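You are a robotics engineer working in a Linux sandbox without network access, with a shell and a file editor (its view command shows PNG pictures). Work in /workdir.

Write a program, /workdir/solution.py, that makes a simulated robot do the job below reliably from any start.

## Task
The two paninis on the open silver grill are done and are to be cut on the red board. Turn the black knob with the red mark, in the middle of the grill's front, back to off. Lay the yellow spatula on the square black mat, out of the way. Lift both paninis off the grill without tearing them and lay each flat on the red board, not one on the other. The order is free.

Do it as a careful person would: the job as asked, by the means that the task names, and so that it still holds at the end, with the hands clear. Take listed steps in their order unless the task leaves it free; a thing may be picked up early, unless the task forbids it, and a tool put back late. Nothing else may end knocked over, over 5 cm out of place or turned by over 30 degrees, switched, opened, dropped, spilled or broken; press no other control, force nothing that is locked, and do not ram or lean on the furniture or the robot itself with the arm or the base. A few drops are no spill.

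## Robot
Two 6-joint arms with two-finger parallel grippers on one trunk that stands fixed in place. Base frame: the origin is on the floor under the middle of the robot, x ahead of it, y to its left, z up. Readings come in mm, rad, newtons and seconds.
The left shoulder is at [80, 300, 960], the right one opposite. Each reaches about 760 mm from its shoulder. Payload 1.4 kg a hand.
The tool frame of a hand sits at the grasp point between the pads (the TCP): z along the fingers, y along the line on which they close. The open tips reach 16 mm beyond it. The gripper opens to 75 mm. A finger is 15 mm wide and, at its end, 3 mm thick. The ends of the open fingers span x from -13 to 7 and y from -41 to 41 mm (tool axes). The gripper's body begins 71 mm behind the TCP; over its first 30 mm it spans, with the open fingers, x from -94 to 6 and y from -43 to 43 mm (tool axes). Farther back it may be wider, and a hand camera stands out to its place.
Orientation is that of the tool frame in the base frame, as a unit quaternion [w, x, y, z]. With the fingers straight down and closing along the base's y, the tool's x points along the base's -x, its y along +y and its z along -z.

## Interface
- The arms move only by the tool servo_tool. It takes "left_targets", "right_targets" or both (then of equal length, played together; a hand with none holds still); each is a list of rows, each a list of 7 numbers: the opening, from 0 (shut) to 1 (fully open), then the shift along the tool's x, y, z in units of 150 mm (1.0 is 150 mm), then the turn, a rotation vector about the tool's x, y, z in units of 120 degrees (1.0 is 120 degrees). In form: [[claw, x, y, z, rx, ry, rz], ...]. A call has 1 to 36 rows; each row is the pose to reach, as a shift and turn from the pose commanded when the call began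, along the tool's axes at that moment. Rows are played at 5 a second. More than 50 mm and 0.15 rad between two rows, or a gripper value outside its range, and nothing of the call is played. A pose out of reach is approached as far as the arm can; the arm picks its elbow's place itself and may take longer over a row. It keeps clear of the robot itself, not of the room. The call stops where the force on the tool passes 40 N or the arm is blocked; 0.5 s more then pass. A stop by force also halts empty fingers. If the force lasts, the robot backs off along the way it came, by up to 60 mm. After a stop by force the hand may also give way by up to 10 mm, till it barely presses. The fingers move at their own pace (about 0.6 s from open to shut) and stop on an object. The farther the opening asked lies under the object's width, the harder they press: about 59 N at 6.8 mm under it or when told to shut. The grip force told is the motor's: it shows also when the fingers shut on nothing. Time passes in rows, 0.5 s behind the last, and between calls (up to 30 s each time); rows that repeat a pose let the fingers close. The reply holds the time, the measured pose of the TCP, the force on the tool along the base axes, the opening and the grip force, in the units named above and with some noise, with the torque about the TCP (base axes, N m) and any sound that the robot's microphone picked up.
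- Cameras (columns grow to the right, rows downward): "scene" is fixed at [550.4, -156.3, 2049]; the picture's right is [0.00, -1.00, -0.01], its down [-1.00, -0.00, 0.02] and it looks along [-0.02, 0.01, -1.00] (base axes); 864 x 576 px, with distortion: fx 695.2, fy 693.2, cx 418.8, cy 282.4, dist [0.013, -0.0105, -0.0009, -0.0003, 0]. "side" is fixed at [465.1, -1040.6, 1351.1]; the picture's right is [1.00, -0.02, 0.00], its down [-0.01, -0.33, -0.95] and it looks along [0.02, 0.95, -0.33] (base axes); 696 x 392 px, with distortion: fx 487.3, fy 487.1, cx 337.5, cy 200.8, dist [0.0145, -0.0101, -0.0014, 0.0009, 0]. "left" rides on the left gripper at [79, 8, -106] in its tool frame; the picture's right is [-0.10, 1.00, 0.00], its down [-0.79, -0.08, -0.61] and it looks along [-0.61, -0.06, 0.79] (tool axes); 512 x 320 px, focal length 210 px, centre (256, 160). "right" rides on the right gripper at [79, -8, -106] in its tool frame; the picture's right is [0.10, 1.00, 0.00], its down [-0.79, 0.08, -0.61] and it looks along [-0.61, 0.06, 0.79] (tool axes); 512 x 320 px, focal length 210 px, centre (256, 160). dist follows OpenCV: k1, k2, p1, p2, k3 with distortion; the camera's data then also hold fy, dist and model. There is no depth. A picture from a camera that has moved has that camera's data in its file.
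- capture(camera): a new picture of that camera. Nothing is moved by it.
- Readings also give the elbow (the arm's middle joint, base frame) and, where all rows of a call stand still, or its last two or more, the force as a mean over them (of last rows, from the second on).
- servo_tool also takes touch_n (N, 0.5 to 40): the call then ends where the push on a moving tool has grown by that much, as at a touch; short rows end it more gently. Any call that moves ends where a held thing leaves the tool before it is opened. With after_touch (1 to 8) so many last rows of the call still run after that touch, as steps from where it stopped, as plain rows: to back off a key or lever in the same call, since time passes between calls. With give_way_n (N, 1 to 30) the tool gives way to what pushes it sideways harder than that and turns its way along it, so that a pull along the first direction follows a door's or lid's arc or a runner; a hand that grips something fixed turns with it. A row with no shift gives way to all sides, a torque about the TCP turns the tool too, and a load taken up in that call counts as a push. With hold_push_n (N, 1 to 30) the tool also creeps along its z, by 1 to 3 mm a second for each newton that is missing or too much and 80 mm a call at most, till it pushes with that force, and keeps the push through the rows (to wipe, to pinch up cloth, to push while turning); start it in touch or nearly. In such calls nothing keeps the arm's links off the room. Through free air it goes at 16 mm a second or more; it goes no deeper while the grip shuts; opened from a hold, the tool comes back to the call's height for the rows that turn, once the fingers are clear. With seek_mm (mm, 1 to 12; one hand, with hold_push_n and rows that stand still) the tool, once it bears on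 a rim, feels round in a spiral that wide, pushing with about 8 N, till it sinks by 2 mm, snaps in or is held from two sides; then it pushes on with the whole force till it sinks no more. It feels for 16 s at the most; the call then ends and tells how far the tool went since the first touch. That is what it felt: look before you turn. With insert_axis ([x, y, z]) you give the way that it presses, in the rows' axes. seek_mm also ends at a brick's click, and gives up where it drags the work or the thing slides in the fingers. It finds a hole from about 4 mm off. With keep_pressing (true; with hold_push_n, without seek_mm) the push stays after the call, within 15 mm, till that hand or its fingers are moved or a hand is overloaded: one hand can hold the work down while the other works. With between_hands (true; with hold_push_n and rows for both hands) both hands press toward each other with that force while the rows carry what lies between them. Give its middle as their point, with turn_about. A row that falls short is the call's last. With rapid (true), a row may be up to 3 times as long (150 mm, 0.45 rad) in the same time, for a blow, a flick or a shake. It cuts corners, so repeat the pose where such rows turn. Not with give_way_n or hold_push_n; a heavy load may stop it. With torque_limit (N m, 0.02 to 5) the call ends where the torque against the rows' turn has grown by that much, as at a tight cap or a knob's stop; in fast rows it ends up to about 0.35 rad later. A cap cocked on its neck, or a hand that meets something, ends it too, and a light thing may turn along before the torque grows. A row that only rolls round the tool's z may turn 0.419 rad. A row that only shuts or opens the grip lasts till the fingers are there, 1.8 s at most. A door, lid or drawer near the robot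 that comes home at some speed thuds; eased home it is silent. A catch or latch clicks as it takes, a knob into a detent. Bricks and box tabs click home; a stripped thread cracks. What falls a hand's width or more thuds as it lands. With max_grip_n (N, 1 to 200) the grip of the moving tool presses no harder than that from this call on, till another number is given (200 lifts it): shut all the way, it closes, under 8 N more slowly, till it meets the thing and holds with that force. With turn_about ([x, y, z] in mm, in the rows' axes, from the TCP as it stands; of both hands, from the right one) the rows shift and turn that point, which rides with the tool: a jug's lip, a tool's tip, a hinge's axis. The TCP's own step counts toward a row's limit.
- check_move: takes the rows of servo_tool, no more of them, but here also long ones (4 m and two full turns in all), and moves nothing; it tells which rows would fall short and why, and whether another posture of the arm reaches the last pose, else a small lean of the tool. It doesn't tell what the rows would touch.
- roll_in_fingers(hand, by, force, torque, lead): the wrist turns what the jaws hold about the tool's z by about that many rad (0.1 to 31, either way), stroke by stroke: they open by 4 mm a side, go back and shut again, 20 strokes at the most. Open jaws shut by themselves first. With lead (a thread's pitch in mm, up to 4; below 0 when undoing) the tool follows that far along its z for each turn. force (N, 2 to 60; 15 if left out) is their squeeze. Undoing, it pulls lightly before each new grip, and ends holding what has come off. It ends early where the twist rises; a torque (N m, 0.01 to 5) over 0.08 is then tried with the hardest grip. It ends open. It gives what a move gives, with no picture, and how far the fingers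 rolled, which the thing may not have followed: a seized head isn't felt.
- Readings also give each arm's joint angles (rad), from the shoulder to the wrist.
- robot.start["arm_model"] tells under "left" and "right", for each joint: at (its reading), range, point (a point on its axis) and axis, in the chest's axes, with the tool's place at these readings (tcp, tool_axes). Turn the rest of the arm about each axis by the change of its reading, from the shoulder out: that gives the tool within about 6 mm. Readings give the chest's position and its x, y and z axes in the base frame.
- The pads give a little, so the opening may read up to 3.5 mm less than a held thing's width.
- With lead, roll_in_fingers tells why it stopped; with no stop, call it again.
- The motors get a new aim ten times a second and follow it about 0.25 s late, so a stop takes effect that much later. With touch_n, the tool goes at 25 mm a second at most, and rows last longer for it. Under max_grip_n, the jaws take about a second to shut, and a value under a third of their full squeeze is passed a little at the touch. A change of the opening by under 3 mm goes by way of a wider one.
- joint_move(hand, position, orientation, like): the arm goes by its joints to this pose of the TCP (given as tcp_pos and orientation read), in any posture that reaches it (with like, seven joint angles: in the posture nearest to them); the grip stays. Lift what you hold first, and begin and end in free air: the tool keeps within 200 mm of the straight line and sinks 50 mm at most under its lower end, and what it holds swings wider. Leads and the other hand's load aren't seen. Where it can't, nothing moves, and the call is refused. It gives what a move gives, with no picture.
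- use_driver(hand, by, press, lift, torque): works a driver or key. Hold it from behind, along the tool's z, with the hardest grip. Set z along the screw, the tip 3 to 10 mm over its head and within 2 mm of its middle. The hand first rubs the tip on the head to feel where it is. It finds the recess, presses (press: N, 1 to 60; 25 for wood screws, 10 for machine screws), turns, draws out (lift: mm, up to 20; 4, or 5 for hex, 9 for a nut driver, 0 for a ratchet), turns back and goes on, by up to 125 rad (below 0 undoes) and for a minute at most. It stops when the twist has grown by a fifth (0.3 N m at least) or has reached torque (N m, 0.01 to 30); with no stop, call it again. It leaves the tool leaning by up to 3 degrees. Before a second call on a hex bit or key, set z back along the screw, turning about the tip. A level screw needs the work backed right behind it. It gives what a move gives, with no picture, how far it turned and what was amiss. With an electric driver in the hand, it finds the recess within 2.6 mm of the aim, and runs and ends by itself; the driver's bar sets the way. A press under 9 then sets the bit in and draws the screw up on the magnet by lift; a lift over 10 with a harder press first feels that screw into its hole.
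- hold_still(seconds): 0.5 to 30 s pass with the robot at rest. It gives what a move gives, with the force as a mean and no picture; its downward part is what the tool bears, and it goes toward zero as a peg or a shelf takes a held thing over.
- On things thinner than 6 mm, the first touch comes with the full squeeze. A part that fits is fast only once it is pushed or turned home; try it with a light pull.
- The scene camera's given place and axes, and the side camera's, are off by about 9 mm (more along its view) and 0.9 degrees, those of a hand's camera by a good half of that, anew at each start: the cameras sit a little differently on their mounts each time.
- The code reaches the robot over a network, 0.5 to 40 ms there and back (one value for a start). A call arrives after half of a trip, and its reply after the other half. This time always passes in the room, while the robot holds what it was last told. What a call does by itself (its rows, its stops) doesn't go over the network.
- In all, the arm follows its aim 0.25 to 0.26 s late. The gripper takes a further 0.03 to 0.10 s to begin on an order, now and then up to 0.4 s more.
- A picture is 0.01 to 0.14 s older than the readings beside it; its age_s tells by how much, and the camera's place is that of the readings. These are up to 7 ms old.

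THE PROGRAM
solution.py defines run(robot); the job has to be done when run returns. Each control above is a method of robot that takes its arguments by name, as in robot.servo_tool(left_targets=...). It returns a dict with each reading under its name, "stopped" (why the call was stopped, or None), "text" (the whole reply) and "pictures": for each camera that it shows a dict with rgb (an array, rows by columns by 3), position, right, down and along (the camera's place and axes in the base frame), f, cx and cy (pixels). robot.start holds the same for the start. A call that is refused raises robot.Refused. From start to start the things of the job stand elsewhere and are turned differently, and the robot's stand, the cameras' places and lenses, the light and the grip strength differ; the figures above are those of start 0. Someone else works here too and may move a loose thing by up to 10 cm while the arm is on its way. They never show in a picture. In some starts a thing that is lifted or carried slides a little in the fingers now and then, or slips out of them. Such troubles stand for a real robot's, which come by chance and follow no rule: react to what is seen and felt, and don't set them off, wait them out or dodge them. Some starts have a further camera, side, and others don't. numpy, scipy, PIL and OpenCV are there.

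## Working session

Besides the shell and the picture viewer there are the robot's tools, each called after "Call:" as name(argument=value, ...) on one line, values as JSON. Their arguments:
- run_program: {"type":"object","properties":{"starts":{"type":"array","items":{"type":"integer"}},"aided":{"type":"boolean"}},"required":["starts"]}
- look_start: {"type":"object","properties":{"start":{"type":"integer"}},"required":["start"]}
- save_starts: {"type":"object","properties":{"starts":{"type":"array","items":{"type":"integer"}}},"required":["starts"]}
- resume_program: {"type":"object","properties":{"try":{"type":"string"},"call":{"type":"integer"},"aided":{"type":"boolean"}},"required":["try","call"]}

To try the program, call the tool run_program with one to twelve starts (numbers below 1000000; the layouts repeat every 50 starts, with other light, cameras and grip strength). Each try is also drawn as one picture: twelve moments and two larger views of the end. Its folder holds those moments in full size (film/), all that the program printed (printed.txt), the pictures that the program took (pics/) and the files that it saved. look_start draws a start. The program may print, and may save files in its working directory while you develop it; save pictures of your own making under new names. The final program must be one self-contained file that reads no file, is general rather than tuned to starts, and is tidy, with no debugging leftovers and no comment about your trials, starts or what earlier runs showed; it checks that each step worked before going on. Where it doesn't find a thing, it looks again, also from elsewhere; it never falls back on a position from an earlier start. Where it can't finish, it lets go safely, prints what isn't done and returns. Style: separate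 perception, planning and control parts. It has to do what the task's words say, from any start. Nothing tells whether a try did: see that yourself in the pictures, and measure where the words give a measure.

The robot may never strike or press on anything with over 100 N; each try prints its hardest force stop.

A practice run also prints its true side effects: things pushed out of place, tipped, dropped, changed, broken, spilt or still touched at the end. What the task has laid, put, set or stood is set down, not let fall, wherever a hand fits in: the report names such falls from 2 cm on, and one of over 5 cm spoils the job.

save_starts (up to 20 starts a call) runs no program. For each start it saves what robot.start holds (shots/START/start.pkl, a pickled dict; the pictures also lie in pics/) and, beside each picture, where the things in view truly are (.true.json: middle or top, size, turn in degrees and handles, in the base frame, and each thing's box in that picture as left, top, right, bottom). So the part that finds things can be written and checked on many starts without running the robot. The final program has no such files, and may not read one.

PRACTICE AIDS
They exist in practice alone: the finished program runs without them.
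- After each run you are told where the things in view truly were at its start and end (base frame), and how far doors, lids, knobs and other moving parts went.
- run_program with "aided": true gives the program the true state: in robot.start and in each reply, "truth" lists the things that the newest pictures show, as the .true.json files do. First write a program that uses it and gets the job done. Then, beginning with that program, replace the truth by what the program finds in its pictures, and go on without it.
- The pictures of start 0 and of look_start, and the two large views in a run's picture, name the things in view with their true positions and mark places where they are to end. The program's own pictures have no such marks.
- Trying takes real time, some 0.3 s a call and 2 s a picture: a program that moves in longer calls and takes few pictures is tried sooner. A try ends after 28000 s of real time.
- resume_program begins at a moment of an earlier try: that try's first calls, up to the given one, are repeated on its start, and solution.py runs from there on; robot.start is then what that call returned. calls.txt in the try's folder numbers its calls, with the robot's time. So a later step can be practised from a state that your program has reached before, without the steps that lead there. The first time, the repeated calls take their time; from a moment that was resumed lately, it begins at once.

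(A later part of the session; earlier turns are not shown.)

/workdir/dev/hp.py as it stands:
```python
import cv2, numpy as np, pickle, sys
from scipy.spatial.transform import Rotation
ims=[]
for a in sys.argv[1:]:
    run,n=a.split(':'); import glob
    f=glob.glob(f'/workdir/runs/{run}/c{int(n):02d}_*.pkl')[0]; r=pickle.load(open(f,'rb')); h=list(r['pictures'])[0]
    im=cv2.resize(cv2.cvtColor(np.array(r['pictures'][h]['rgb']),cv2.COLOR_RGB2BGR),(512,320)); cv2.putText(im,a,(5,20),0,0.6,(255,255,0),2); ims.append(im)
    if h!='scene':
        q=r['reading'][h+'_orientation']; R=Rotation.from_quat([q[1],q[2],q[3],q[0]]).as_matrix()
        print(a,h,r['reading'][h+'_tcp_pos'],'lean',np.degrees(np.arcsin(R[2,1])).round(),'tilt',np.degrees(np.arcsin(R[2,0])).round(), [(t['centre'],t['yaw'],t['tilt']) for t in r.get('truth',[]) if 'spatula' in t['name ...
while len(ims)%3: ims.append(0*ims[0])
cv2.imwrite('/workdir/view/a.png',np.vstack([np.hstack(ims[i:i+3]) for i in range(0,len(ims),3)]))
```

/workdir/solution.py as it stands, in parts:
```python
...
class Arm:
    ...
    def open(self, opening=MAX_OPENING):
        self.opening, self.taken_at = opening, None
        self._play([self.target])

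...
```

```bash
cd /workdir; cat dev/build.sh; wc -l src/*.py; ls runs | tail -15
```

```text
#!/bin/bash
# build.sh dev [extra.py] | final
cd /workdir
if [ "$1" = dev ]; then cat src/[a-z]_*.py $2 dev/debug.py > solution.py
else cat src/[a-z]_*.py | python3 -c "
import sys
out=[];skip=None
for l in sys.stdin:
    ind=len(l)-len(l.lstrip())
    if skip is not None and l.strip() and ind>skip: continue
    skip=None
    if l.lstrip().startswith('if DEBUG'): skip=ind; continue
    out.append(l)
sys.stdout.write(''.join(out))" > solution.py; fi
python3 -m py_compile solution.py && wc -l solution.py
  243 src/a_head.py
  329 src/b_see.py
  145 src/c_hand.py
  423 src/d_plan.py
  178 src/e_arm.py
  304 src/f_job.py
 1622 total
057_start527
057_start532
057_start534
058_start551
058_start552
058_start554
058_start555
058_start557
058_start558
058_start560
058_start561
058_start563
058_start564
058_start566
058_start567
```

```bash
cd /workdir; sed -n 85,135p runs/058_start560/printed.txt | cut -c1-260; ls runs/058_start560 | head -80
```

```text
103.5 r move n8 p[ 570 -425 1053] e[ -5.3   0.4 -12.7] 2.7d F[-4  0 -5] M[6 6 8] w47.4 g7.2 P604,-456,1049  
   pic c18_right
108.9 r travel n21 p[ 557 -125  981] e[ -5.2   1.4 -10.9] 2.7d F[4 3 1] M[ 4 18  7] w45.6 g7.3 P593,-144,972  
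   pic c19_scene
   hover [-0.2 -0.1  0. ] [-0.  0.  0.]
110.0 r settle n1 p[ 561 -127  984] e[-0.9 -1.  -8.4] 1.3d F[-2 -2 -4] M[ 6 13  5] w45.6 g7.7 P596,-146,975  
110.7 r settle n1 p[ 564 -127  989] e[ 1.3 -1.1 -3. ] 0.4d F[-6 -4 -6] M[ 6  4 -4] w45.6 g7.8 P598,-145,981  
   pic c20_right
113.5 r move n11 p[ 567 -124  937] e[ 4.6  1.5 13.7] 2.6d F[6 4 2] M[-1  3  3] w45.6 g7.4 P604,-146,942  
   pic c21_right
114.4 r open n1 p[ 567 -125  937] e[ 4.8  1.4 13.8] 2.7d F[3 1 0] M[ 6 12  9] w74.7 g0.0 P604,-146,941  
115.9 r move n5 p[ 535 -107 1002] e[ 7.2 -0.7  5.2] 2.2d F[-4 -4 -5] M[ 9 -3  7] w74.7 g0.2   
119.7 r travel n16 p[ 273 -500 1059] e[ 2.8 -0.5 -0.6] 0.6d F[ 4 -2  2] M[-6  5 -5] w74.7 g0.1   
   pic c22_scene
SCENE G [ 639 -506 1004]-0 B [ 545 -167  921]-0 M [487 225 916]18 S [495 232 916]154 12 [('[ 615 -577 1004]-55', -344), ('[ 604 -133  921]-38', 48)]
PINCH Pinch(hand='right', heading=10, tilt=55, offset=3.675008409560421) [ 614.7 -577.3 1004. ] -54.97495121282572
124.8 r travel n11 p[ 554 -515 1048] e[ 0.4 -4.2  0. ] 0.4d F[ 9 -2  4] M[-3 11 -3] w74.7 g0.1 A550,-180,915  
   pic c23_right
   panini share 0.84 [ -4.8   1.3 -15. ] farther 0.1 [ 0.5  6.1 -0.7]
126.1 r move n3 p[ 556 -516 1013] e[ 2.8 -2.   4.2] 1.0d F[ 7 -2  2] M[-4 12  2] w74.7 g0.1 K0.9  
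126.8 r settle n1 p[ 557 -514 1012] e[ 4.  -0.1  3.5] 1.1d F[0 0 0] M[-7 -4  4] w74.7 g0.1   
127.5 r settle n1 p[ 556 -514 1012] e[ 3.5 -0.5  3.6] 1.1d F[ 5 -2  2] M[-7 -1 -1] w74.7 g0.0   
   pic c24_right
128.7 r move n3 p[ 558 -519 1010] e[-4.4  5.2  1.5] 0.5d F[-7  2 -2] M[ -4 -11  -4] w74.7 g0.0 K0.8  
129.4 r settle n1 p[ 561 -523 1009] e[-1.7  1.   0.1] 0.4d F[-6  4  0] M[-5 -6 -7] w74.7 g0.1   
130.7 r move n6 p[ 566 -531 1007] e[-23.2  19.   -1.5] 1.6d F[ 0  0 -1] M[-6  7 -4] w74.7 g0.1 K0.7 stopped in row 4 (right hand): the force on the tool passed its limit at 40 N (the readings are from after the stop); the commanded pose is now the measured one
131.4 r move n1 p[ 564 -529 1008] e[ 2.6 -1.7 -4.7] 0.4d F[ 7 -2  1] M[-3 -3 -2] w74.7 g0.1   stops so far: 1, the hardest at 40 N
132.1 r settle n1 p[ 562 -528 1014] e[ 0.6 -0.5  1.4] 0.2d F[ 6 -2  1] M[ 0 -2  1] w74.7 g0.1   stops so far: 1, the hardest at 40 N
133.8 r move n6 p[ 586 -545 1020] e[-3.   5.4  7.7] 0.8d F[-13   4  -4] M[-5 -6 -2] w74.7 g0.8 P618,-595,1024  stops so far: 1, the hardest at 40 N
134.5 r settle n1 p[ 590 -552 1018] e[ 0.6 -1.7  5.8] 0.7d F[-6  4 -2] M[-3  3 -7] w74.7 g0.2 P622,-601,1024  stops so far: 1, the hardest at 40 N
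   pic c25_right
136.6 r shut n2 p[ 590 -552 1019] e[ 1.  -2.   6.3] 0.9d F[ 3 -1  3] M[ 6  3 -4] w56.1 g5.6 P623,-602,1024  stops so far: 1, the hardest at 40 N
137.6 r shut n2 p[ 590 -553 1019] e[ 1.  -2.8  6.7] 0.9d F[4 0 3] M[ 7  6 -9] w49.3 g7.5   stops so far: 1, the hardest at 40 N
140.2 r move n8 p[ 577 -540 1040] e[ -1.7  -0.7 -22.5] 3.2d F[ 0 -1 -5] M[-2 -2  3] w44.3 g7.1 P608,-592,1034  stops so far: 1, the hardest at 40 N
   pic c26_right
146.7 r travel n27 p[ 422 -160  982] e[-3.6  0.1 -8.9] 2.3d F[5 3 2] M[ 1 19  9] w40.9 g7.2 P463,-184,963  stops so far: 1, the hardest at 40 N
   pic c27_scene
   hover [-0.   0.2  0. ] [-0.   0.1  0. ]
147.8 r settle n1 p[ 425 -162  988] e[-0.6 -2.4 -3.2] 0.7d F[ 3  2 -2] M[5 7 2] w40.9 g6.5 P465,-185,967  stops so far: 1, the hardest at 40 N
148.5 r settle n1 p[ 424 -160  989] e[-1.4 -0.5 -2.4] 0.7d F[ 0 -1 -3] M[10  9  5] w40.9 g7.0 P464,-184,968  stops so far: 1, the hardest at 40 N
   pic c28_right
151.1 r move n10 p[ 430 -156  943] e[ 4.   4.  15.4] 2.6d F[0 0 2] M[0 7 6] w39.4 g6.9 P473,-183,942  stops so far: 1, the hardest at 40 N
   pic c29_right
152.0 r open n1 p[ 430 -156  943] e[ 4.   3.8 15.4] 2.6d F[0 0 3] M[ 2 12  6] w75.0 g0.0 P474,-184,941  stops so far: 1, the hardest at 40 N
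153.5 r move n5 p[ 393 -140 1008] e[2.  0.  5.8] 1.4d F[-1 -3 -4] M[ 9 -1  7] w75.0 g0.0 P474,-183,941  stops so far: 1, the hardest at 40 N
156.7 r travel n13 p[ 271 -498 1061] e[1.3 1.5 0.7] 0.8d F[-2  4 -5] M[-8  0 -5] w75.0 g0.0   stops so far: 1, the hardest at 40 N
157.4 r park n0 p[ 271 -499 1061] e[0.6 0.6 0.7] 0.9d F[2 0 2] M[-5  0 -8] w75.0 g0.1   stops so far: 1, the hardest at 40 N
   pic c30_scene
SCENE G [ 639 -505 1004]0 B [ 545 -167  921]-0 M [487 225 916]18 S [495 236 916]152 6 [('[ 604 -133  921]-38', 28), ('[ 473 -170  921]-42', 25)]
                                                                                                                                                                                                                                                                    
c01_right.pkl
c02_right.pkl
c03_right.pkl
c04_right.pkl
c05_scene.pkl
c06_right.pkl
c07_right.pkl
c08_scene.pkl
c09_scene.pkl
c10_left.pkl
c11_left.pkl
c12_scene.pkl
c13_scene.pkl
c14_right.pkl
c15_right.pkl
c16_right.pkl
c17_right.pkl
c18_right.pkl
c19_scene.pkl
c20_right.pkl
c21_right.pkl
c22_scene.pkl
c23_right.pkl
c24_right.pkl
c25_right.pkl
c26_right.pkl
c27_scene.pkl
c28_right.pkl
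c29_right.pkl
c30_scene.pkl
calls.txt
film
film.png
pics
printed.txt
solution.py
start.pkl
```

```bash
cd /workdir; cat src/f_job.py src/e_arm.py
```

```text
# ======================================================================================
# Control: the job
# ======================================================================================

NOT_THERE = "the hand does not see it where it lay"


def need(found, complaint):
    if found is None:
        raise Trouble(complaint)
    return found


class Job:
    """Looks at the counter, does the next step that is still open, and looks again."""

    ATTEMPTS = {"knob": 4, "spatula": 10, "panini": 9}

    def __init__(self, robot):
        self.robot = robot
        self.arms = {hand: Arm(robot, hand) for hand in ("right", "left")}
        self.reach = {hand: arm.kinematics for hand, arm in self.arms.items()}
        self.advance = overhead_advance(overhead_view(robot.start["pictures"]["scene"]))
        self.drift = np.zeros(3)        # the overhead camera's error, as measured at the knob
        self.scene = read_scene(Scene(), self.overhead(robot.start))
        self.knob = None
        self.face_up = True             # the spatula, as a hand last saw it

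    def work(self):
        steps = {"knob": self.switch_off, "spatula": self.move_spatula, "panini": self.serve_panini}
        attempts = Counter()
        if not self.scene.complete:
            self.survey()
        while todo := [name for name in self.left_to_do() if attempts[name] < self.ATTEMPTS[name]]:
            attempts[todo[0]] += 1
            try:
                steps[todo[0]]()
            except Trouble as trouble:
                print(f"{todo[0]}: {trouble}")
                self.let_go()
            self.survey()

    def left_to_do(self):
        scene, todo = self.scene, {}
        if not (self.knob and self.knob.off):
            todo["knob"] = "the knob is not at off"
        if not (scene.spatula and scene.mat and spatula_margin(scene.spatula, scene.mat) > -12):
            todo["spatula"] = "the spatula is not on the mat"
        if not scene.board or len(scene.paninis) < 2 or unserved(scene):
            todo["panini"] = "the paninis are not both on the board"
        return todo

    # Looking and keeping safe ----------------------------------------------------------

    def overhead(self, reply=None):
        reply = reply or self.robot.capture(camera="scene")
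        view = overhead_view(reply["pictures"]["scene"], self.advance)
        view.pose = view.pose.shifted(self.drift)
        return view

    def second_looks(self):
        """The counter from overhead once more, then from each raised hand."""
        yield self.overhead()
        for hand, lookout in LOOKOUTS:
            with suppress(Trouble):
                self.arms[hand].travel(lookout, self.scene.obstacles)
                yield self.arms[hand].look()
            self.park()

    def survey(self):
        """Map the counter anew, with the hands out of the way."""
        self.park()
        scene = read_scene(Scene(), self.overhead())
        scene = replace(scene, plate=scene.plate or self.scene.plate)
        looks = self.second_looks()
        while not scene.complete and (view := next(looks, None)):
            scene = read_scene(scene, view)
        self.scene = scene
        self.park()
        if DEBUG: self.tell()

    def inspect(self, arm, viewpoint, measure, complaint):
        """Measure a thing with the hand's camera, from other places too if need be."""
        for shift in ([0, 0, 0], [-40, 15, 10], [-40, -15, 25]):
            arm.travel(viewpoint.shifted(shift), self.scene.obstacles)
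            if found := measure(arm.look()):
                return found
        raise Trouble(complaint)

    def park(self):
        for arm in self.arms.values():
            for _ in range(3):
                if arm.parked:
                    arm.anchor()
                    break
                try:
                    arm.travel(arm.home, self.scene.obstacles)
                except Trouble:
                    arm.withdraw()

    def let_go(self):
        """After a failed step: put back what is still held, open the hands and draw them away."""
        for arm in self.arms.values():
            if arm.holding:
                with suppress(Trouble):
                    if arm.target.gap(arm.taken_at)[0] > 60:
                        z = max(arm.taken_at.p[2] + PANINI_LIFT, arm.target.p[2])
                        arm.move(arm.target.at_height(z), arm.taken_at.at_height(z))
                    arm.move(arm.taken_at, speed=SLOW)
            if not arm.parked:
                with suppress(Trouble):
                    arm.open(KNOB_OPENING if arm.width < 13 else MAX_OPENING)
                arm.withdraw()
            arm.opening = MAX_OPENING

    def carry(self, arm, load, choose_place, hover):
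        """Bring the load over its place; choose anew if the board or the mat has been moved."""
        for _ in range(3):
            if not arm.holding:
                raise Trouble("it has slipped out of the fingers")
            place = need(choose_place(self.scene), "there is no place to lay it")
            arm.travel(place.shifted(hover * UP), self.scene.obstacles, load)
            before = self.scene
            self.scene = follow_surfaces(before, self.overhead())
            if self.scene is before and arm.holding:
                arm.settle(4)
                return place
        raise Trouble("its place keeps moving")

    # The knob --------------------------------------------------------------------------

    def switch_off(self):
        plate = need(self.scene.plate, "the grill is not in sight")
        arm = min(self.arms.values(), key=lambda arm: arm.home.gap(plate)[0])
        knob = self.find_knob(arm)
        if knob.off:
            return
        arm.opening = 50.0
        arm.travel(knob_grasp(knob.pose, knob.angle, 25), [COUNTER])
        arm.settle(2.5, rounds=3)
        knob = need(measure_knob(arm.look(), knob.pose), "the knob is not between the fingers")
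        standoff = self.grip_bar(arm, knob)
        angles = np.linspace(knob.angle, -2.0, 20)
        arm.follow([knob_grasp(knob.pose, angle, standoff) for angle in angles])
        arm.relax()
        arm.target = arm.target.shifted(-5 * knob.pose.R[:, 0])
        arm.open(KNOB_OPENING)
        arm.move(arm.target.shifted(-25 * knob.pose.R[:, 0]))
        arm.opening = MAX_OPENING
        if not self.find_knob(arm).off:
            raise Trouble(f"the knob stands at {self.knob.angle:.0f} degrees")

    def find_knob(self, arm):
        """At first it is known by its red mark, and its place corrects the overhead camera."""
        def measure(view):
            knob = measure_knob(view, guess, (0,) if self.knob else WIDE_SEARCH)
            return knob if knob and (knob.lit or self.knob) else None

        guess = self.knob.pose if self.knob else knob_pose(self.scene.plate)
        knob = self.inspect(arm, knob_view(guess), measure, "the marked knob is not in sight")
        if not self.knob:
            self.drift = (knob.pose.p - guess.p) * [1, 1, 0]
        self.knob = knob
        return knob

    @staticmethod
    def grip_bar(arm, knob):
        """The fingers' gap tells whether they hold the bar, its broad foot or nothing."""
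        arm.opening, standoff = KNOB_OPENING, 0.0
        arm.move(knob_grasp(knob.pose, knob.angle, 18), speed=SLOW)
        for _ in range(3):
            arm.move(knob_grasp(knob.pose, knob.angle, standoff), speed=SLOW)
            arm.settle(2.5)
            if DEBUG: arm.snap()
            width = arm.shut(KNOB_GRIP)
            if 4 < width < 13:
                return standoff
            arm.open(KNOB_OPENING)
            standoff += 5 if width > 4 else -5
        raise Trouble("the fingers missed the knob's bar")

    # The spatula -----------------------------------------------------------------------

    def move_spatula(self):
        spatula = need(self.scene.spatula, "the spatula is not in sight")
        need(self.scene.mat, "the mat is not in sight")
        transfer = need(plan_spatula(self.scene, self.reach, self.face_up),
                        "no hand can take it to the mat")
        arm, hold = self.arms[transfer.hand], transfer.hold
        if DEBUG: print("HOLD", describe(transfer))
        measure = partial(measure_spatula, guess=spatula, along=hold.grip.p[0],
                          was_face_up=self.face_up)
        seen, self.face_up = self.inspect(arm, spatula_view(spatula @ hold.grasp), measure,
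                                          NOT_THERE)
        if hold.by_neck and not self.face_up:
            raise Trouble("it has rolled over and needs another hold")
        self.grip_spatula(arm, seen, hold)
        hold = replace(hold, grip=hold.grip.at_height(arm.pose.p[2] - spatula.p[2]))
        arm.lift(arm.target.shifted(SPATULA_LIFT * UP))
        self.scene = replace(self.scene, spatula=None)
        choose_place = partial(plan_laying, kinematics=arm.kinematics,
                               transfer=replace(transfer, hold=hold))
        place = self.carry(arm, spatula_load(hold.grip), choose_place, SPATULA_HOVER)
        arm.move(place.shifted(-7 * UP), speed=SLOW)
        arm.open(hold.opening)
        arm.move(place.shifted(SPATULA_LIFT * UP))
        arm.opening = MAX_OPENING
        self.scene = replace(self.scene, spatula=place @ hold.grip.inverse())

    @staticmethod
    def grip_spatula(arm, spatula, hold):
        """Fingers that get no lower are on the ground; those that meet nothing are too high."""
        grasp, arm.opening = spatula @ hold.grasp, hold.opening
        arm.move(grasp.advanced(-35))
        arm.settle(3)
        for deeper in (0, 6):
            arm.move(grasp.advanced(hold.press + deeper), speed=SLOW)
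            if hold.by_neck:
                arm.settle(4, rounds=1)
                if arm.pose.p[2] > arm.target.p[2] + 4:
                    arm.relax()
            if DEBUG: arm.snap()
            if 6 < arm.shut(SPATULA_GRIP) < 40 and (hold.by_neck or arm.shut(HANDLE_GRIP) > 6):
                return
            arm.open(hold.opening)
        raise Trouble("the fingers missed it")

    # The paninis -----------------------------------------------------------------------

    def serve_panini(self):
        need(self.scene.board, "the board is not in sight")
        panini, pinch = need(plan_panini(self.scene, self.reach), "none can be taken to the board")
        if DEBUG: print("PINCH", pinch, panini.pose.p, panini.pose.yaw)
        arm = self.arms[pinch.hand]
        self.pinch_panini(arm, panini, pinch)
        height = arm.pose.p[2] - pinch.tool(panini.pose, 0).p[2]
        arm.lift(lifted(arm.target))
        if DEBUG: arm.snap()
        self.scene = self.scene.without(panini)
        choose_place = partial(plan_serving, kinematics=arm.kinematics, panini=panini, pinch=pinch)
        place = self.carry(arm, pinch.load, choose_place, PANINI_LIFT).shifted(height * UP)
        if DEBUG: arm.snap()
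        arm.move(place.shifted(-9 * UP), speed=SLOW)
        if DEBUG: arm.snap()
        arm.open()
        arm.move(*retreat(place))

    def pinch_panini(self, arm, panini, pinch):
        """Slide the open fingers along its sides until it fills them, and squeeze it lightly.

        If they close far, they have only its end and must go farther on.  If they close
        farther still, it has got away, and the job looks again rather than push it off.
        """
        lying = self.inspect(arm, pinch.view(panini.pose),
                             partial(measure_panini, guess=panini, end=pinch.end), NOT_THERE)
        arm.move(pinch.tool(lying, 84))
        arm.settle(2.5)
        if DEBUG: arm.snap()
        arm.move(pinch.tool(lying, 70), speed=SLOW)
        arm.settle(2)
        short = PINCH_PUSH
        for least_width in (56, 54, 52, 48):
            raised = self.slide_over_ribs(arm, pinch.tool(lying, short))
            if DEBUG: arm.snap()
            width = arm.shut(PANINI_TOUCH)
            if least_width < width < 72 and arm.shut(PANINI_GRIP) > 38:
                return
            if width < 40:
                break
            arm.open()
            short -= max(0.8 * (63 - width), 6)
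            lying = lying.shifted((raised or -1.5) * UP)
        raise Trouble("the fingers found no good hold on it")

    @staticmethod
    def slide_over_ribs(arm, grasp):
        """Fingertips that catch are drawn back and sent on higher; returns by how much."""
        for raised in (0, 4, 8):
            goal = arm.kinematics.drawn_in(grasp.shifted(raised * UP), 3)
            arm.ease()
            with suppress(Trouble):
                arm.move(goal, speed=SLOW)
            lag = (goal.p - arm.pose.p) * [1, 1, 0]
            if np.linalg.norm(lag) < 12 or lag @ goal.R[:, 2] < 0:
                arm.settle(3, rounds=1)
                return raised
            arm.move(goal.shifted(4 * UP - lag - 6 * unit(lag)))
            arm.settle(2)
        raise Trouble("the fingers are blocked")


def run(robot):
    job = Job(robot)
    try:
        job.work()
    except Exception as error:      # whatever it is, the hands must end empty and clear
        print(f"Giving up: {error!r}")
        if DEBUG: print(traceback.format_exc())
        job.let_go()
        job.park()
    for complaint in job.left_to_do().values():
        print(f"Not done: {complaint}.")


# ======================================================================================
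# Control: one arm
# ======================================================================================

FAST, CAREFUL, SLOW = 1.0, 0.55, 0.2        # shares of the longest step that a row may take
ROW_LIMITS = np.array([47.0, 8.0])          # mm and degrees
ROWS_PER_CALL = 36
NO_TRIM = Pose(np.zeros(3), np.eye(3))


class Trouble(Exception):
    """A step did not work; the job lets go, looks again and carries on."""


def paced(way, speed):
    """Rows along a list of poses that start and end gently."""
    gaps = np.array([a.gap(b) for a, b in zip(way, way[1:])])
    effort = np.r_[0, np.cumsum((gaps / ROW_LIMITS).max(axis=1) / speed + 1e-6)]
    t = np.linspace(0, 1, int(1.4 * effort[-1]) + 2)[1:]
    eased = t - 0.4 * np.sin(2 * np.pi * t) / (2 * np.pi)
    marks = np.interp(eased * effort[-1], effort, range(len(way)))
    legs = np.minimum(marks.astype(int), len(way) - 2)
    return [way[leg].toward(way[leg + 1], mark - leg) for leg, mark in zip(legs, marks)]


class Arm:
    """Moves a hand to poses as they are read, making up for the friction of its soft joints."""

    def __init__(self, robot, hand):
        self.robot, self.hand, self.reply = robot, hand, robot.start
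        self.kinematics = Kinematics(robot.start, hand)
        self.camera = HandCamera(robot.start["pictures"][hand], self.pose, self.width)
        self.home = home_pose(hand)
        self.opening = MAX_OPENING      # asked of the fingers from the next move on
        self.taken_at = None            # where the hand took what it holds
        self.target = self.pose         # where the hand should be
        self.command = self.pose        # what the robot was last told
        self.trim = NO_TRIM             # from the one to the other
        self.adrift = False             # whether the command is only known roughly

    @property
    def pose(self):
        w, x, y, z = self.reply[f"{self.hand}_orientation"]
        return Pose(np.array(self.reply[f"{self.hand}_tcp_pos"], float),
                    Rotation.from_quat([x, y, z, w]).as_matrix())

    @property
    def width(self):
        return self.reply[f"{self.hand}_gripper_width"]

    @property
    def holding(self):
        return self.taken_at is not None and self.width > 6

    @property
    def parked(self):
        return self.target.gap(self.home)[0] < 30

    def _row(self, command):
        step = self.command.inverse() @ command
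        return [self.opening / MAX_OPENING, *step.p / 150, *rotvec(step.R) / np.radians(120)]

    def _play(self, poses, **options):
        commands = [Pose(pose.p + self.trim.p, self.trim.R @ pose.R) for pose in poses]
        lead_in = int(np.max(self.command.gap(commands[0]) / ROW_LIMITS))
        shares = np.arange(1, lead_in + 1) / (lead_in + 1)
        commands[:0] = [self.command.toward(commands[0], share) for share in shares]
        self.target = poses[-1]
        for first in range(0, len(commands), ROWS_PER_CALL):
            part = commands[first:first + ROWS_PER_CALL]
            rows = np.array([self._row(command) for command in part]).tolist()
            try:
                self.reply = self.robot.servo_tool(**{f"{self.hand}_targets": rows}, **options)
            except self.robot.Refused as refusal:
                self._give_up(f"a move was refused: {refusal}")
            self.command = part[-1]
            if DEBUG: self.report(len(rows))
            self._check_arrival()

    def _check_arrival(self):
        stopped = self.reply["stopped"] or ""
        aim = Pose(self.command.p - self.trim.p, self.trim.R.T @ self.command.R)
        distance, angle = self.pose.gap(aim)
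        if "left the tool" in stopped:
            self.taken_at = None
        if stopped or "out of reach" in self.reply["text"]:
            self.command, self.trim, self.adrift = self.pose, NO_TRIM, True
        if stopped or distance > 35 or angle > 12:
            self._give_up(stopped or f"the {self.hand} hand fell short of its aim")

    def _give_up(self, reason):
        self.target, self.trim = self.pose, NO_TRIM
        raise Trouble(reason)

    def anchor(self):
        """After a move that was cut short, tell the robot anew where the hand belongs."""
        if self.adrift:
            x, y, z, w = Rotation.from_matrix(self.target.R).as_quat().tolist()
            with suppress(self.robot.Refused):
                self.reply = self.robot.joint_move(
                    hand=self.hand, position=self.target.p.tolist(), orientation=[w, x, y, z],
                    like=list(self.reply[f"{self.hand}_joint angles"]))
                self.command, self.trim, self.adrift = self.target, NO_TRIM, False
                if DEBUG: self.report(0)

    def follow(self, *legs, speed=CAREFUL):
        """Each leg is a list of poses; the hand slows down between legs."""
        rows, start = [], self.target
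        for leg in legs:
            rows += paced([start] + leg, speed)
            start = leg[-1]
        self._play(rows)

    def move(self, *goals, speed=CAREFUL):
        self.follow(*[[goal] for goal in goals], speed=speed)

    def travel(self, goal, obstacles, load=None):
        """Go to a pose over the obstacles; load is the shape of what is held."""
        shape = np.vstack([hand_body(self.hand), finger_tips(MAX_OPENING)])
        margins, speed = ((25, 25), (12, 12)), FAST
        if load is not None:
            shape, margins, speed = np.vstack([shape, load]), ((25, 5), (15, 5), (5, 5)), CAREFUL
        for pair in margins:
            if route := plan_route(self.kinematics, self.target, goal, shape, obstacles, *pair):
                self.trim = NO_TRIM
                self.follow(route, speed=speed)
                return
        raise Trouble(f"the {self.hand} arm finds no free way")

    def lift(self, goal):
        """Friction works the other way now, so the trim of the way down is dropped."""
        self.trim = NO_TRIM
        self.move(self.kinematics.drawn_in(goal, 16), speed=SLOW)

    def withdraw(self):
        """Draw the fingers back and up, which also bends a stretched arm."""
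        with suppress(Trouble):
            self.move(self.kinematics.drawn_in(self.target.advanced(-35).shifted(20 * UP), 25))

    def settle(self, tolerance, rounds=2):
        """Shift the command until the reading matches the target, in mm and in degrees."""
        for _ in range(rounds):
            if max(self.pose.gap(self.target)) < tolerance:
                return
            shift = np.clip(self.target.p - self.pose.p, -12, 12)
            spin = np.clip(rotvec(self.target.R @ self.pose.R.T), -0.05, 0.05)
            self.trim = Pose(np.clip(self.trim.p + shift, -22, 22), rot(spin) @ self.trim.R)
            self._play([self.target])

    def ease(self):
        """Drop that part of the trim which only served to break the joints loose."""
        self.trim = NO_TRIM.toward(self.trim, 6 / max(np.linalg.norm(self.trim.p), 6))

    def relax(self):
        """Aim at where the hand is, so that it no longer leans on what it touches."""
        self.target, self.trim = self.pose, NO_TRIM
        self._play([self.target])

    def shut(self, force):
        """Close the fingers with that force; returns how wide the held thing is."""
        self.opening = 0.0
        for _ in range(3):
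            with suppress(Trouble):
                self._play([self.target] * 2, max_grip_n=force)
                if self.reply[f"{self.hand}_grasp_force"] > 0.5 * force:
                    break
        self.taken_at = self.pose
        return self.width

    def open(self, opening=MAX_OPENING):
        self.opening, self.taken_at = opening, None
        self._play([self.target])

    def look(self):
        picture = self.robot.capture(camera=self.hand)["pictures"][self.hand]
        return self.camera.view(picture, self.pose, self.width)
```

```bash
cd /workdir; python3 dev/hp.py '058_start560:23' '058_start560:24' '058_start560:25' '058_start560:26'; tail -3 runs/058_start560/printed.txt | cut -c1-200; cat src/d_plan.py
```

```text
058_start560:23 right [554.0, -515.3, 1048.5] lean -0.0 tilt -55.0 [([495.0, 219.0, 932.0], -27.0, 0)]
058_start560:24 right [556.5, -514.5, 1012.1] lean 1.0 tilt -56.0 [([495.0, 219.0, 932.0], -27.0, 0)]
058_start560:25 right [589.7, -551.7, 1018.3] lean 0.0 tilt -56.0 [([495.0, 219.0, 932.0], -27.0, 0)]
058_start560:26 right [576.8, -540.1, 1040.0] lean -1.0 tilt -52.0 [([495.0, 219.0, 932.0], -27.0, 0)]
   pic c30_scene
SCENE G [ 639 -505 1004]0 B [ 545 -167  921]-0 M [487 225 916]18 S [495 236 916]152 6 [('[ 604 -133  921]-38', 28), ('[ 473 -170  921]-42', 25)]
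                                                                                                                                                                                                        


# ======================================================================================
# Planning: reach, room and routes
# ======================================================================================

class Kinematics:
    """An arm: a turning base, three joints that bend in one upright plane, and a wrist."""

    JOINTS = [0, 1, 3, 4, 5, 6]

    def __init__(self, start, hand):
        model = start["arm_model"][hand]
        chest = Pose(np.array(start["chest position"]), np.array(start["chest axes"]).T)
        self.rest = np.array(model["at"])[self.JOINTS]
        self.low, self.high = np.array(model["range"])[self.JOINTS].T
        self.points = chest.apply(model["point"])[self.JOINTS]
        self.axes = unit(np.array(model["axis"])[self.JOINTS]) @ chest.R.T
        tool_axes = rot(rotvec(np.array(model["tool_axes"]).T))
        self.tool = chest @ Pose(np.array(model["tcp"]), tool_axes)
        base, shoulder, elbow, forearm, bend, roll = self.points
        self.base = base
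        self.shoulder = np.array([np.linalg.norm((shoulder - base)[:2]), shoulder[2]])
        self.wrist = np.r_[self.tool.local(roll)[:2], self.tool.local(bend)[2]]
        corners = [shoulder, elbow, forearm, self.tool.apply(self.wrist)]
        self.links = np.linalg.norm(np.diff(corners, axis=0), axis=1)
        self.sense = np.sign(self._angles(self.forward(self.rest + 0.01)) - self._angles(self.tool))
        self.zero = self.rest - self.sense * self._angles(self.tool)

    def _angles(self, tool):
        upper, fore, last = self.links
        fingers = tool.R[:, 2]
        x, y, z = tool.apply(self.wrist) - self.base * [1, 1, 0]
        out, side = unit(np.array([[x, y, 0], [-y, x, 0]]))
        pitch = np.pi - np.arctan2(fingers @ out, -fingers[2])
        ahead = np.hypot(x, y) - last * np.sin(pitch) - self.shoulder[0]
        up = z - last * np.cos(pitch) - self.shoulder[1]
        cosine = (ahead ** 2 + up ** 2 - upper ** 2 - fore ** 2) / (2 * upper * fore)
        bend = np.arccos(np.clip(cosine, -1, 1))
        lean = np.arctan2(ahead, up) - np.arctan2(fore * np.sin(bend), upper + fore * np.cos(bend))
        pin = (out * np.cos(pitch) - UP * np.sin(pitch)) @ tool.R
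        return np.array([np.arctan2(y, x), lean, bend, pitch - lean - bend,
                         np.arccos(np.clip(fingers @ side, -1, 1)), np.arctan2(-pin[1], pin[0])])

    def solve(self, tool):
        return self.sense * self._angles(tool) + self.zero

    def forward(self, angles):
        tool = self.tool
        for point, axis, change in reversed(list(zip(self.points, self.axes, angles - self.rest))):
            R = rot(axis * change)
            tool = Pose(point - R @ point, R) @ tool
        return tool

    def reaches(self, tools, spare=0.0):
        """Whether the arm gets to all poses with that many mm to spare before any limit."""
        low, high = self.low + spare / 150, self.high - spare / 150
        low[2] = self.zero[2] + 2 * np.arccos(1 - (spare + 0.5) / self.links[:2].sum())
        return all(np.all((low < angles) & (angles < high)) for angles in map(self.solve, tools))

    def drawn_in(self, tool, spare):
        """The pose itself or, if that stretches the arm too far, one nearer to the shoulder."""
        inward = unit((self.base - tool.p) * [1, 1, 0])
        poses = (tool.shifted(step * inward) for step in range(0, 90, 3))
        return next((pose for pose in poses if self.reaches([pose], spare)), tool)


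def hand_axes(heading, tilt, lean=0.0):
    """Fingers down, tilted toward a heading and leant to its left; they close across it."""
    return (turn(UP, heading) @ turn([1, 0, 0], lean) @ turn([0, -1, 0], tilt)
            @ np.diag([-1.0, 1.0, -1.0]))


def finger_tips(opening):
    """Shapes are spheres in tool axes: x, y, z and radius."""
    return np.array([[x, side * opening / 2, z, 2] for x, _, z in FINGER[1:3] for side in (1, -1)])


def hand_body(hand, opening=MAX_OPENING):
    fingers = np.array([[6, 10, -15, 2], [6, 24, -55, 2], [-58, 24, -62, 2]])
    flanks = np.vstack([fingers + [0, opening / 2, 0, 0], [-94, 43, -71, 2], [0, 38, -100, 6]])
    camera = np.r_[CAMERA + [0, 8 if hand == "left" else -8, 0], 15]
    return np.vstack([flanks, flanks * [1, -1, 1, 1], camera, [40, 0, -106, 8], [-44, 0, -166, 50]])


def rise(tool, shape, obstacles, margin):
    """How far the tool must go up for its shape to clear the obstacles; negative if it does."""
    points, reach = tool.apply(shape[:, :3]), shape[:, 3] + margin
    lowest = points[:, 2] - reach
    return max(np.where(block.distance(points) < reach, block.top.p[2] - lowest, -np.inf).max()
               for block in obstacles)


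def plan_route(kinematics, start, goal, shape, obstacles, margin, first_margin):
    """The joints' straight way between two poses, raised just enough to pass over everything.

    The margin grows from the first one, so that the hand leaves a neighbour without climbing it.
    """
    first, last = kinematics.solve(start), kinematics.solve(goal)
    count = 3 + int(np.abs(last - first).max() / 0.02)
    way = [kinematics.forward(angles) for angles in np.linspace(first, last, count)]
    places = np.array([tool.p for tool in way])
    travelled = np.r_[0, np.cumsum(np.linalg.norm(np.diff(places[:, :2], axis=0), axis=1) + 2)]
    margins = np.minimum(margin, first_margin + 0.3 * travelled)
    rises = [max(rise(tool, shape, obstacles, room), 0) for tool, room in zip(way, margins)]
    heights = (places[:, 2] + rises - 1.2 * np.abs(travelled[:, None] - travelled)).max(axis=1)
    route = [kinematics.drawn_in(tool.at_height(z), 10) for tool, z in zip(way, heights)]
    raised = [tool for tool, extra in zip(route, heights - places[:, 2]) if extra > 1]
    return route + [goal] if kinematics.reaches(raised, 4) else None


def home_pose(hand):
    """Beside the robot, clear of the counter and of the overhead camera's view of it."""
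    side = 1 if hand == "left" else -1
    return Pose(np.array([270.0, side * 500.0, 1060.0]), hand_axes(side * 20, 15))


# Raised poses, rolled so that the hand's camera looks down on each third of the counter.
LOOKOUTS = [(hand, Pose(np.array([x, y, 1190.0]), hand_axes(0, 42) @ turn(UP, roll)))
            for hand, x, y, roll in (("right", 460, -460, 130), ("right", 390, -220, -125),
                                     ("left", 390, 230, 125))]


# ======================================================================================
# Planning: the knob
# ======================================================================================

def knob_view(knob):
    """A tool pose from which the camera looks along the knob's axis."""
    return Pose(knob.apply([-80, 0, 0]), knob.R @ hand_axes(0, 50))


def knob_grasp(knob, angle, standoff=0.0):
    """The pads on both flanks of the bar, which stands at that angle from off."""
    R = knob.R @ turn([1, 0, 0], angle) @ hand_axes(0, 90 - KNOB_SLANT)
    return Pose(knob.apply([-KNOB_TIP_GAP - standoff, 0, 0]) - R @ [-2, 0, 14], R)


# ======================================================================================
# Planning: the spatula
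# ======================================================================================

@dataclass(frozen=True)
class Hold:
    """A way to take the spatula, with the tool's poses in the spatula's frame."""
    awkwardness: float
    spare: float            # the reach that the arm must have left
    by_neck: bool
    grasp: Pose             # before the fingers shut
    grip: Pose              # once they have turned it square to their pads

    @property
    def opening(self):
        return NECK_OPENING if self.by_neck else HANDLE_OPENING

    @property
    def press(self):
        """How far to aim beyond the grasp, so that the lower finger shuts along the ground."""
        _, lean, steepness = np.abs(self.grasp.R[2])
        return 0.0 if self.by_neck else (5 + 0.4 * HANDLE_OPENING * lean) / steepness


@dataclass(frozen=True)
class Transfer:
    """Which hand takes the spatula, how it holds it and where it lays it."""
    hand: str
    hold: Hold
    goal: Pose
    onto_mat: bool = True


def lowered(tool, opening, floor):
    """The tool, drawn back along its fingers if their tips would be under that height."""
    lowest = tool.apply(finger_tips(opening)[:, :3])[:, 2].min()
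    return tool.advanced(min(lowest - floor, 0) / -tool.R[2, 2])


def neck_holds():
    """Across the arched neck of a spatula that is face up, with the fingertips off the ground."""
    tilts, spares = {0: 0, 15: 4.5, 30: 9, 45: 40}, {40: 0, 28: 8.4, 16: 16.8, 8: 40}
    for heading, tilt, lean, spare in itertools.product((0, 180), tilts, range(-42, 43, 7), spares):
        R = hand_axes(heading, tilt, lean)
        grip = lowered(Pose(SPATULA_NECK - R @ [-2, 0, 5], R).advanced(6), NECK_OPENING, 1)
        yield Hold(tilts[tilt] + abs(lean) + spares[spare], spare, True, grip, grip)


def handle_holds():
    """Across the low handle, with the fingertips on the ground.

    A leaning hand would shut above it, so the fingers are rather set askew and turn it.
    """
    spots, spares = {-90: 0, -50: 6, -130: 12, 20: 24}, {25: 0, 12: 12}
    parts = [Block(Pose.flat(*top, 0), size) for top, size in ROLLED_SPATULA_PARTS]
    body = np.vstack([hand_body(hand, HANDLE_OPENING) for hand in ("left", "right")])
    for along, heading, tilt, lean in itertools.product(
            spots, (0, 180), (0, 15, 30, 45), range(-40, 41, 10)):
        spot = Pose.flat(along, 0, 17, 0)
        grip = lowered(Pose(spot.p, hand_axes(heading, tilt, lean)).advanced(20), HANDLE_OPENING, 0)
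        if rise(grip, body, parts, 0) < 0:
            for skew, spare in itertools.product(range(-45, 46, 15), spares):
                cost = spots[along] + spares[spare] + tilt / 5 + lean ** 2 / 10 + skew ** 2 / 50
                twist = spot @ Pose.flat(0, 0, 0, skew) @ spot.inverse()
                yield Hold(cost, spare, False, twist @ grip, grip)


def spatula_load(grip):
    """The shape of the held spatula, for planning its route."""
    return np.insert(grip.local(SPATULA_PROFILE[::2] * [1, 0, 0]), 3, 5, axis=1)


def spatula_view(tool):
    return tool.advanced(-45).shifted(25 * UP)


def spatula_margin(spatula, mat):
    """How far the spatula's outline stays inside the mat."""
    return -Block(mat, MAT_SIZE).distance(spatula.apply(SPATULA_OUTLINE)).max()


def mat_places(scene):
    """Along a diagonal, where the whole spatula fits; those clear of the counter's edge first."""
    places = [scene.rested(scene.mat @ Pose.flat(0, 0, 0, corner + skew) @ Pose.flat(-12, 0, 0, 0))
              for skew, corner in itertools.product((0, 8, -8), (45, 135, 225, 315))]
    return sorted(places, key=lambda place: COUNTER.distance(place.apply(SPATULA_FEET)).max() > 0)


def relay_places(scene):
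    """Places between the shoulders where one hand can leave the spatula for the other."""
    def free(place):
        outline = place.apply(SPATULA_OUTLINE)
        touched = place.apply([*SPATULA_FEET, SPATULA_NECK])
        return (COUNTER.distance(outline).max() < -5
                and all(np.abs(block.distance(touched)).min() > 25 for block in scene.surfaces)
                and all(panini.block.distance(outline).min() > 30 for panini in scene.paninis))

    spots = sorted(itertools.product(range(420, 541, 30), range(-60, 121, 30)),
                   key=lambda spot: np.hypot(spot[0] - 480, spot[1] - 20))
    places = (Pose.flat(x, y, 0, yaw) for x, y in spots for yaw in range(0, 360, 20))
    return [scene.rested(place) for place in places if free(place)]


def spatula_transfers(scene, arms, holds, start, goals):
    """Every way in which one of the arms can bring the spatula from a start to a goal."""
    obstacles = replace(scene, spatula=None).obstacles

    def possible(hand, hold, tool):
        way = [spatula_view(tool), tool.shifted(SPATULA_LIFT * UP), tool.advanced(-35), tool]
        body = hand_body(hand, hold.opening)
        return (arms[hand].reaches(way, hold.spare)
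                and all(rise(pose, body, obstacles, 4 + hold.spare / 5) < 0 for pose in way))

    for hold, hand in itertools.product(holds, arms):
        if possible(hand, hold, start @ hold.grasp):
            for goal in goals:
                if possible(hand, hold, goal @ hold.grip):
                    yield Transfer(hand, hold, goal)


def plan_transfer(scene, arms, holds):
    """Straight to the mat if one hand reaches both; else to where the other hand can take over."""
    goals, holds = mat_places(scene), sorted(holds, key=lambda hold: hold.awkwardness)

    def direct(limit):
        easy = [hold for hold in holds if hold.awkwardness <= limit]
        yield from spatula_transfers(scene, arms, easy, scene.spatula, goals)

    def relayed(limit):
        easy = [hold for hold in holds if hold.awkwardness <= limit]
        for transfer in spatula_transfers(scene, arms, easy, scene.spatula, relay_places(scene)):
            other = {hand: arms[hand] for hand in arms if hand != transfer.hand}
            if any(spatula_transfers(scene, other, easy, transfer.goal, goals)):
                yield replace(transfer, onto_mat=False)

    ways = direct(42), relayed(30), relayed(42), direct(70), relayed(70), relayed(np.inf)
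    return next(itertools.chain(*ways), None)


def plan_spatula(scene, arms, face_up):
    """By its neck if that stands off the ground and can be reached; else by its handle."""
    transfer = plan_transfer(scene, arms, neck_holds()) if face_up else None
    return transfer or plan_transfer(scene, arms, handle_holds())


def plan_laying(scene, kinematics, transfer):
    """The tool pose that lays the held spatula down, on the mat as it lies now."""
    goals = [transfer.goal]
    if transfer.onto_mat and spatula_margin(transfer.goal, scene.mat) < 0:
        goals = mat_places(scene) + relay_places(scene)
    for tool in (goal @ transfer.hold.grip for goal in goals):
        if kinematics.reaches([tool.shifted(SPATULA_HOVER * UP)], 5):
            return tool
    return None


# ======================================================================================
# Planning: the paninis
# ======================================================================================

@dataclass(frozen=True)
class Pinch:
    """A hold on one end of a panini, which is wider in the middle than the gripper opens."""
    hand: str
    heading: float          # from the panini's length axis
    tilt: float
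    offset: float           # to the left, so that both fingers pass the blunt end

    @property
    def end(self):
        """Where the fingers meet the panini, in its frame."""
        return Pose.flat(0, 0, 0, self.heading).apply([-55, self.offset, 10])

    def tool(self, panini, short):
        """With the TCP that far short of the middle and the fingertips just off the ground."""
        R = hand_axes(0, self.tilt)
        place = np.array([-short, self.offset, PINCH_TIP_GAP - (R @ FINGER[2])[2]])
        return panini @ Pose.flat(0, 0, 0, self.heading) @ Pose(place, R)

    def view(self, panini):
        """In front of the panini, with the camera no lower than its top."""
        tool = self.tool(panini, 90)
        return tool.shifted(max(25, panini.p[2] + PANINI_THICKNESS - tool.apply(CAMERA)[2]) * UP)

    @property
    def load(self):
        """The shape of the held panini, whose far end droops."""
        tool = self.tool(Pose.flat(0, 0, 0, -self.heading), PINCH_SEAT)
        centres = tool.local([[-45, 0, 18], [5, 24, 0], [5, -24, 0], [50, 0, -16]])
        return np.insert(centres, 3, 20, axis=1)


def lifted(tool):
    """Where a panini is taken from a grasp: up, and a little toward the robot."""
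    return tool.shifted(PANINI_LIFT * UP - 15 * unit(tool.R[:, 2] * [1, 1, 0]))


def retreat(tool):
    """The open hand's way off a panini that it has laid down."""
    back = -unit(tool.R[:, 2] * [1, 1, 0])
    return [tool.shifted(15 * UP + 25 * back), tool.shifted(65 * UP + 40 * back)]


def end_offset(panini, heading):
    """How far the middle of the near end lies to the left, looking along a heading."""
    ahead, left, _ = (resample(panini.outline, 200) @ turn(UP, heading)).T
    end = left[ahead < ahead.min() + 16]
    return float(end.min() + end.max()) / 2


def plan_pinch(scene, arms, panini):
    """The straightest hold with the most reach to spare for which the hand has room.

    As a last resort, it is enough if the stretched arm just gets the fingers round the end.
    """
    def awkwardness(option):
        skew, tilt, spare = option
        return spare == 0, 0.07 * skew ** 2 + abs(tilt - 46) - 2.5 * spare

    obstacles = scene.without(panini).obstacles
    options = [*itertools.product(range(-30, 31, 5), range(20, 76, 5), (12, 8, 4)),
               *itertools.product(range(-30, 31, 5), range(50, 66, 2), (0,))]
    for skew, tilt, spare in sorted(options, key=awkwardness):
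        for heading, hand in itertools.product((skew, 180 + skew), arms):
            pinch = Pinch(hand, heading, tilt, end_offset(panini, heading))
            view, grasp = pinch.view(panini.pose), pinch.tool(panini.pose, PINCH_PUSH)
            way, body = [view, pinch.tool(panini.pose, 75), grasp], hand_body(hand)
            needed = way + [lifted(grasp)] if spare else [pinch.tool(panini.pose, PINCH_SEAT - 5)]
            if (arms[hand].reaches(needed, spare)
                    and all(rise(tool, body, obstacles, 2 + 0.6 * spare) < 0 for tool in way)):
                return pinch
    return None


def panini_margin(panini, scene):
    """How far a panini stays inside the board and away from the other things on it."""
    footprint = panini.footprint
    others = [block for block in scene.without(panini).obstacles if block.top.p[2] > BOARD_Z]
    return min([-Block(scene.board, BOARD_SIZE).distance(footprint).max()]
               + [block.distance(footprint).min() - ELBOW_ROOM for block in others])


def unserved(scene):
    """The paninis that do not yet lie free on the board, nearest first."""
    return sorted((panini for panini in scene.paninis if panini_margin(panini, scene) < -3),
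                  key=lambda panini: panini.pose.gap(scene.board)[0])


def plan_serving(scene, kinematics, panini, pinch):
    """The tool pose that lays the held panini on a free part of the board.

    The first takes the far half, so that the second is not carried over it.
    """
    obstacles, board = scene.obstacles, Block(scene.board, BOARD_SIZE)
    first = any(board.distance(other.footprint).min() > 0 for other in scene.paninis)
    wish = scene.board.p + ([65, 20, 0] if first else [-75, -15, 0])

    def cost(place):
        margin = panini_margin(replace(panini, pose=place), scene)
        awkwardness = np.linalg.norm(place.p - wish) + abs(wrap(place.yaw + pinch.heading + 30))
        return 0.1 * awkwardness - min(margin, 40) if margin > 8 else np.inf

    spots = list(itertools.product(range(-130, 131, 10), range(-70, 71, 10), [0]))[::2]
    places = [Pose.flat(*spot, heading - pinch.heading)
              for spot in scene.board.apply(spots) for heading in range(-90, 91, 15)]
    tilts = sorted(range(25, 61, 5), key=lambda tilt: abs(tilt - pinch.tilt - 1))[:5]
    for price, place in sorted(zip(map(cost, places), places), key=lambda pair: pair[0]):
        if price == np.inf:
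            break
        for tool in (replace(pinch, tilt=tilt).tool(place, PINCH_SEAT) for tilt in tilts):
            if (kinematics.reaches([tool, tool.shifted(60 * UP)], 15)
                    and kinematics.reaches(retreat(tool), 8)
                    and rise(tool, hand_body(pinch.hand), obstacles, 12) < 0):
                return tool
    return None


def plan_panini(scene, arms):
    """The next panini to take and the pinch for it, provided that there is a place for it."""
    choices = [arms] + [{hand: arms[hand]} for hand in arms]
    for panini, hands in itertools.product(unserved(scene), choices):
        pinch = plan_pinch(scene, hands, panini)
        if pinch and plan_serving(scene.without(panini), arms[pinch.hand], panini, pinch):
            return panini, pinch
    return None
```

View /workdir/view/a.png

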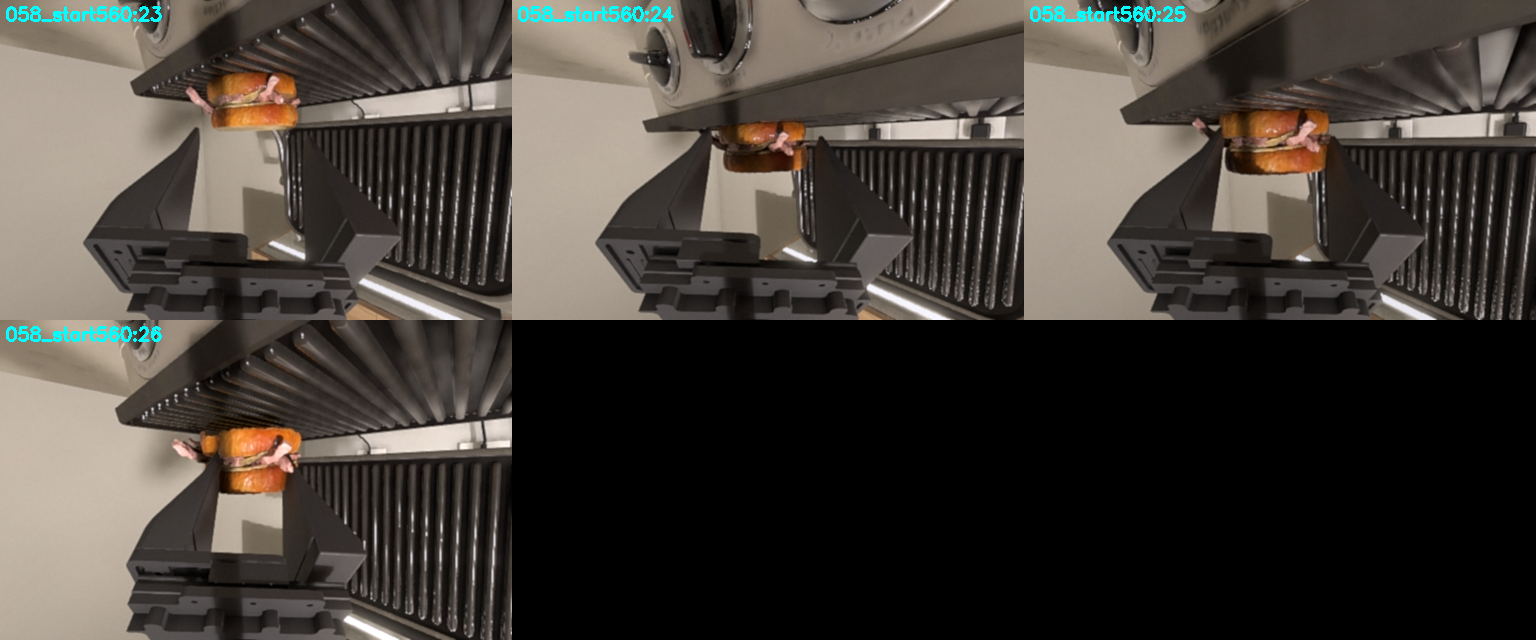

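```bash
cd /workdir; dev/build.sh final; awk 'length>100' solution.py; grep -c DEBUG solution.py; python3 -m pyflakes solution.py 2>&1 | head; python3 - <<'E'
import ast,re
src=open('/workdir/solution.py').read()
t=ast.parse(src)
names=set()
for n in ast.walk(t):
    if isinstance(n,(ast.FunctionDef,ast.ClassDef)): names.add(n.name)
for n in t.body:
    if isinstance(n,ast.Assign):
        for x in ast.walk(n.targets[0]):
            if isinstance(x,ast.Name): names.add(x.id)
    if isinstance(n,(ast.Import,ast.ImportFrom)):
        for a in n.names: names.add((a.asname or a.name).split('.')[0])
print([n for n in names if len(re.findall(r'\b'+n+r'\b',src))<2])
E
cp solution.py /tmp/final_058.py
```

```text
1602 solution.py
0
python3.13: No module named pyflakes
['__matmul__', 'run']
```

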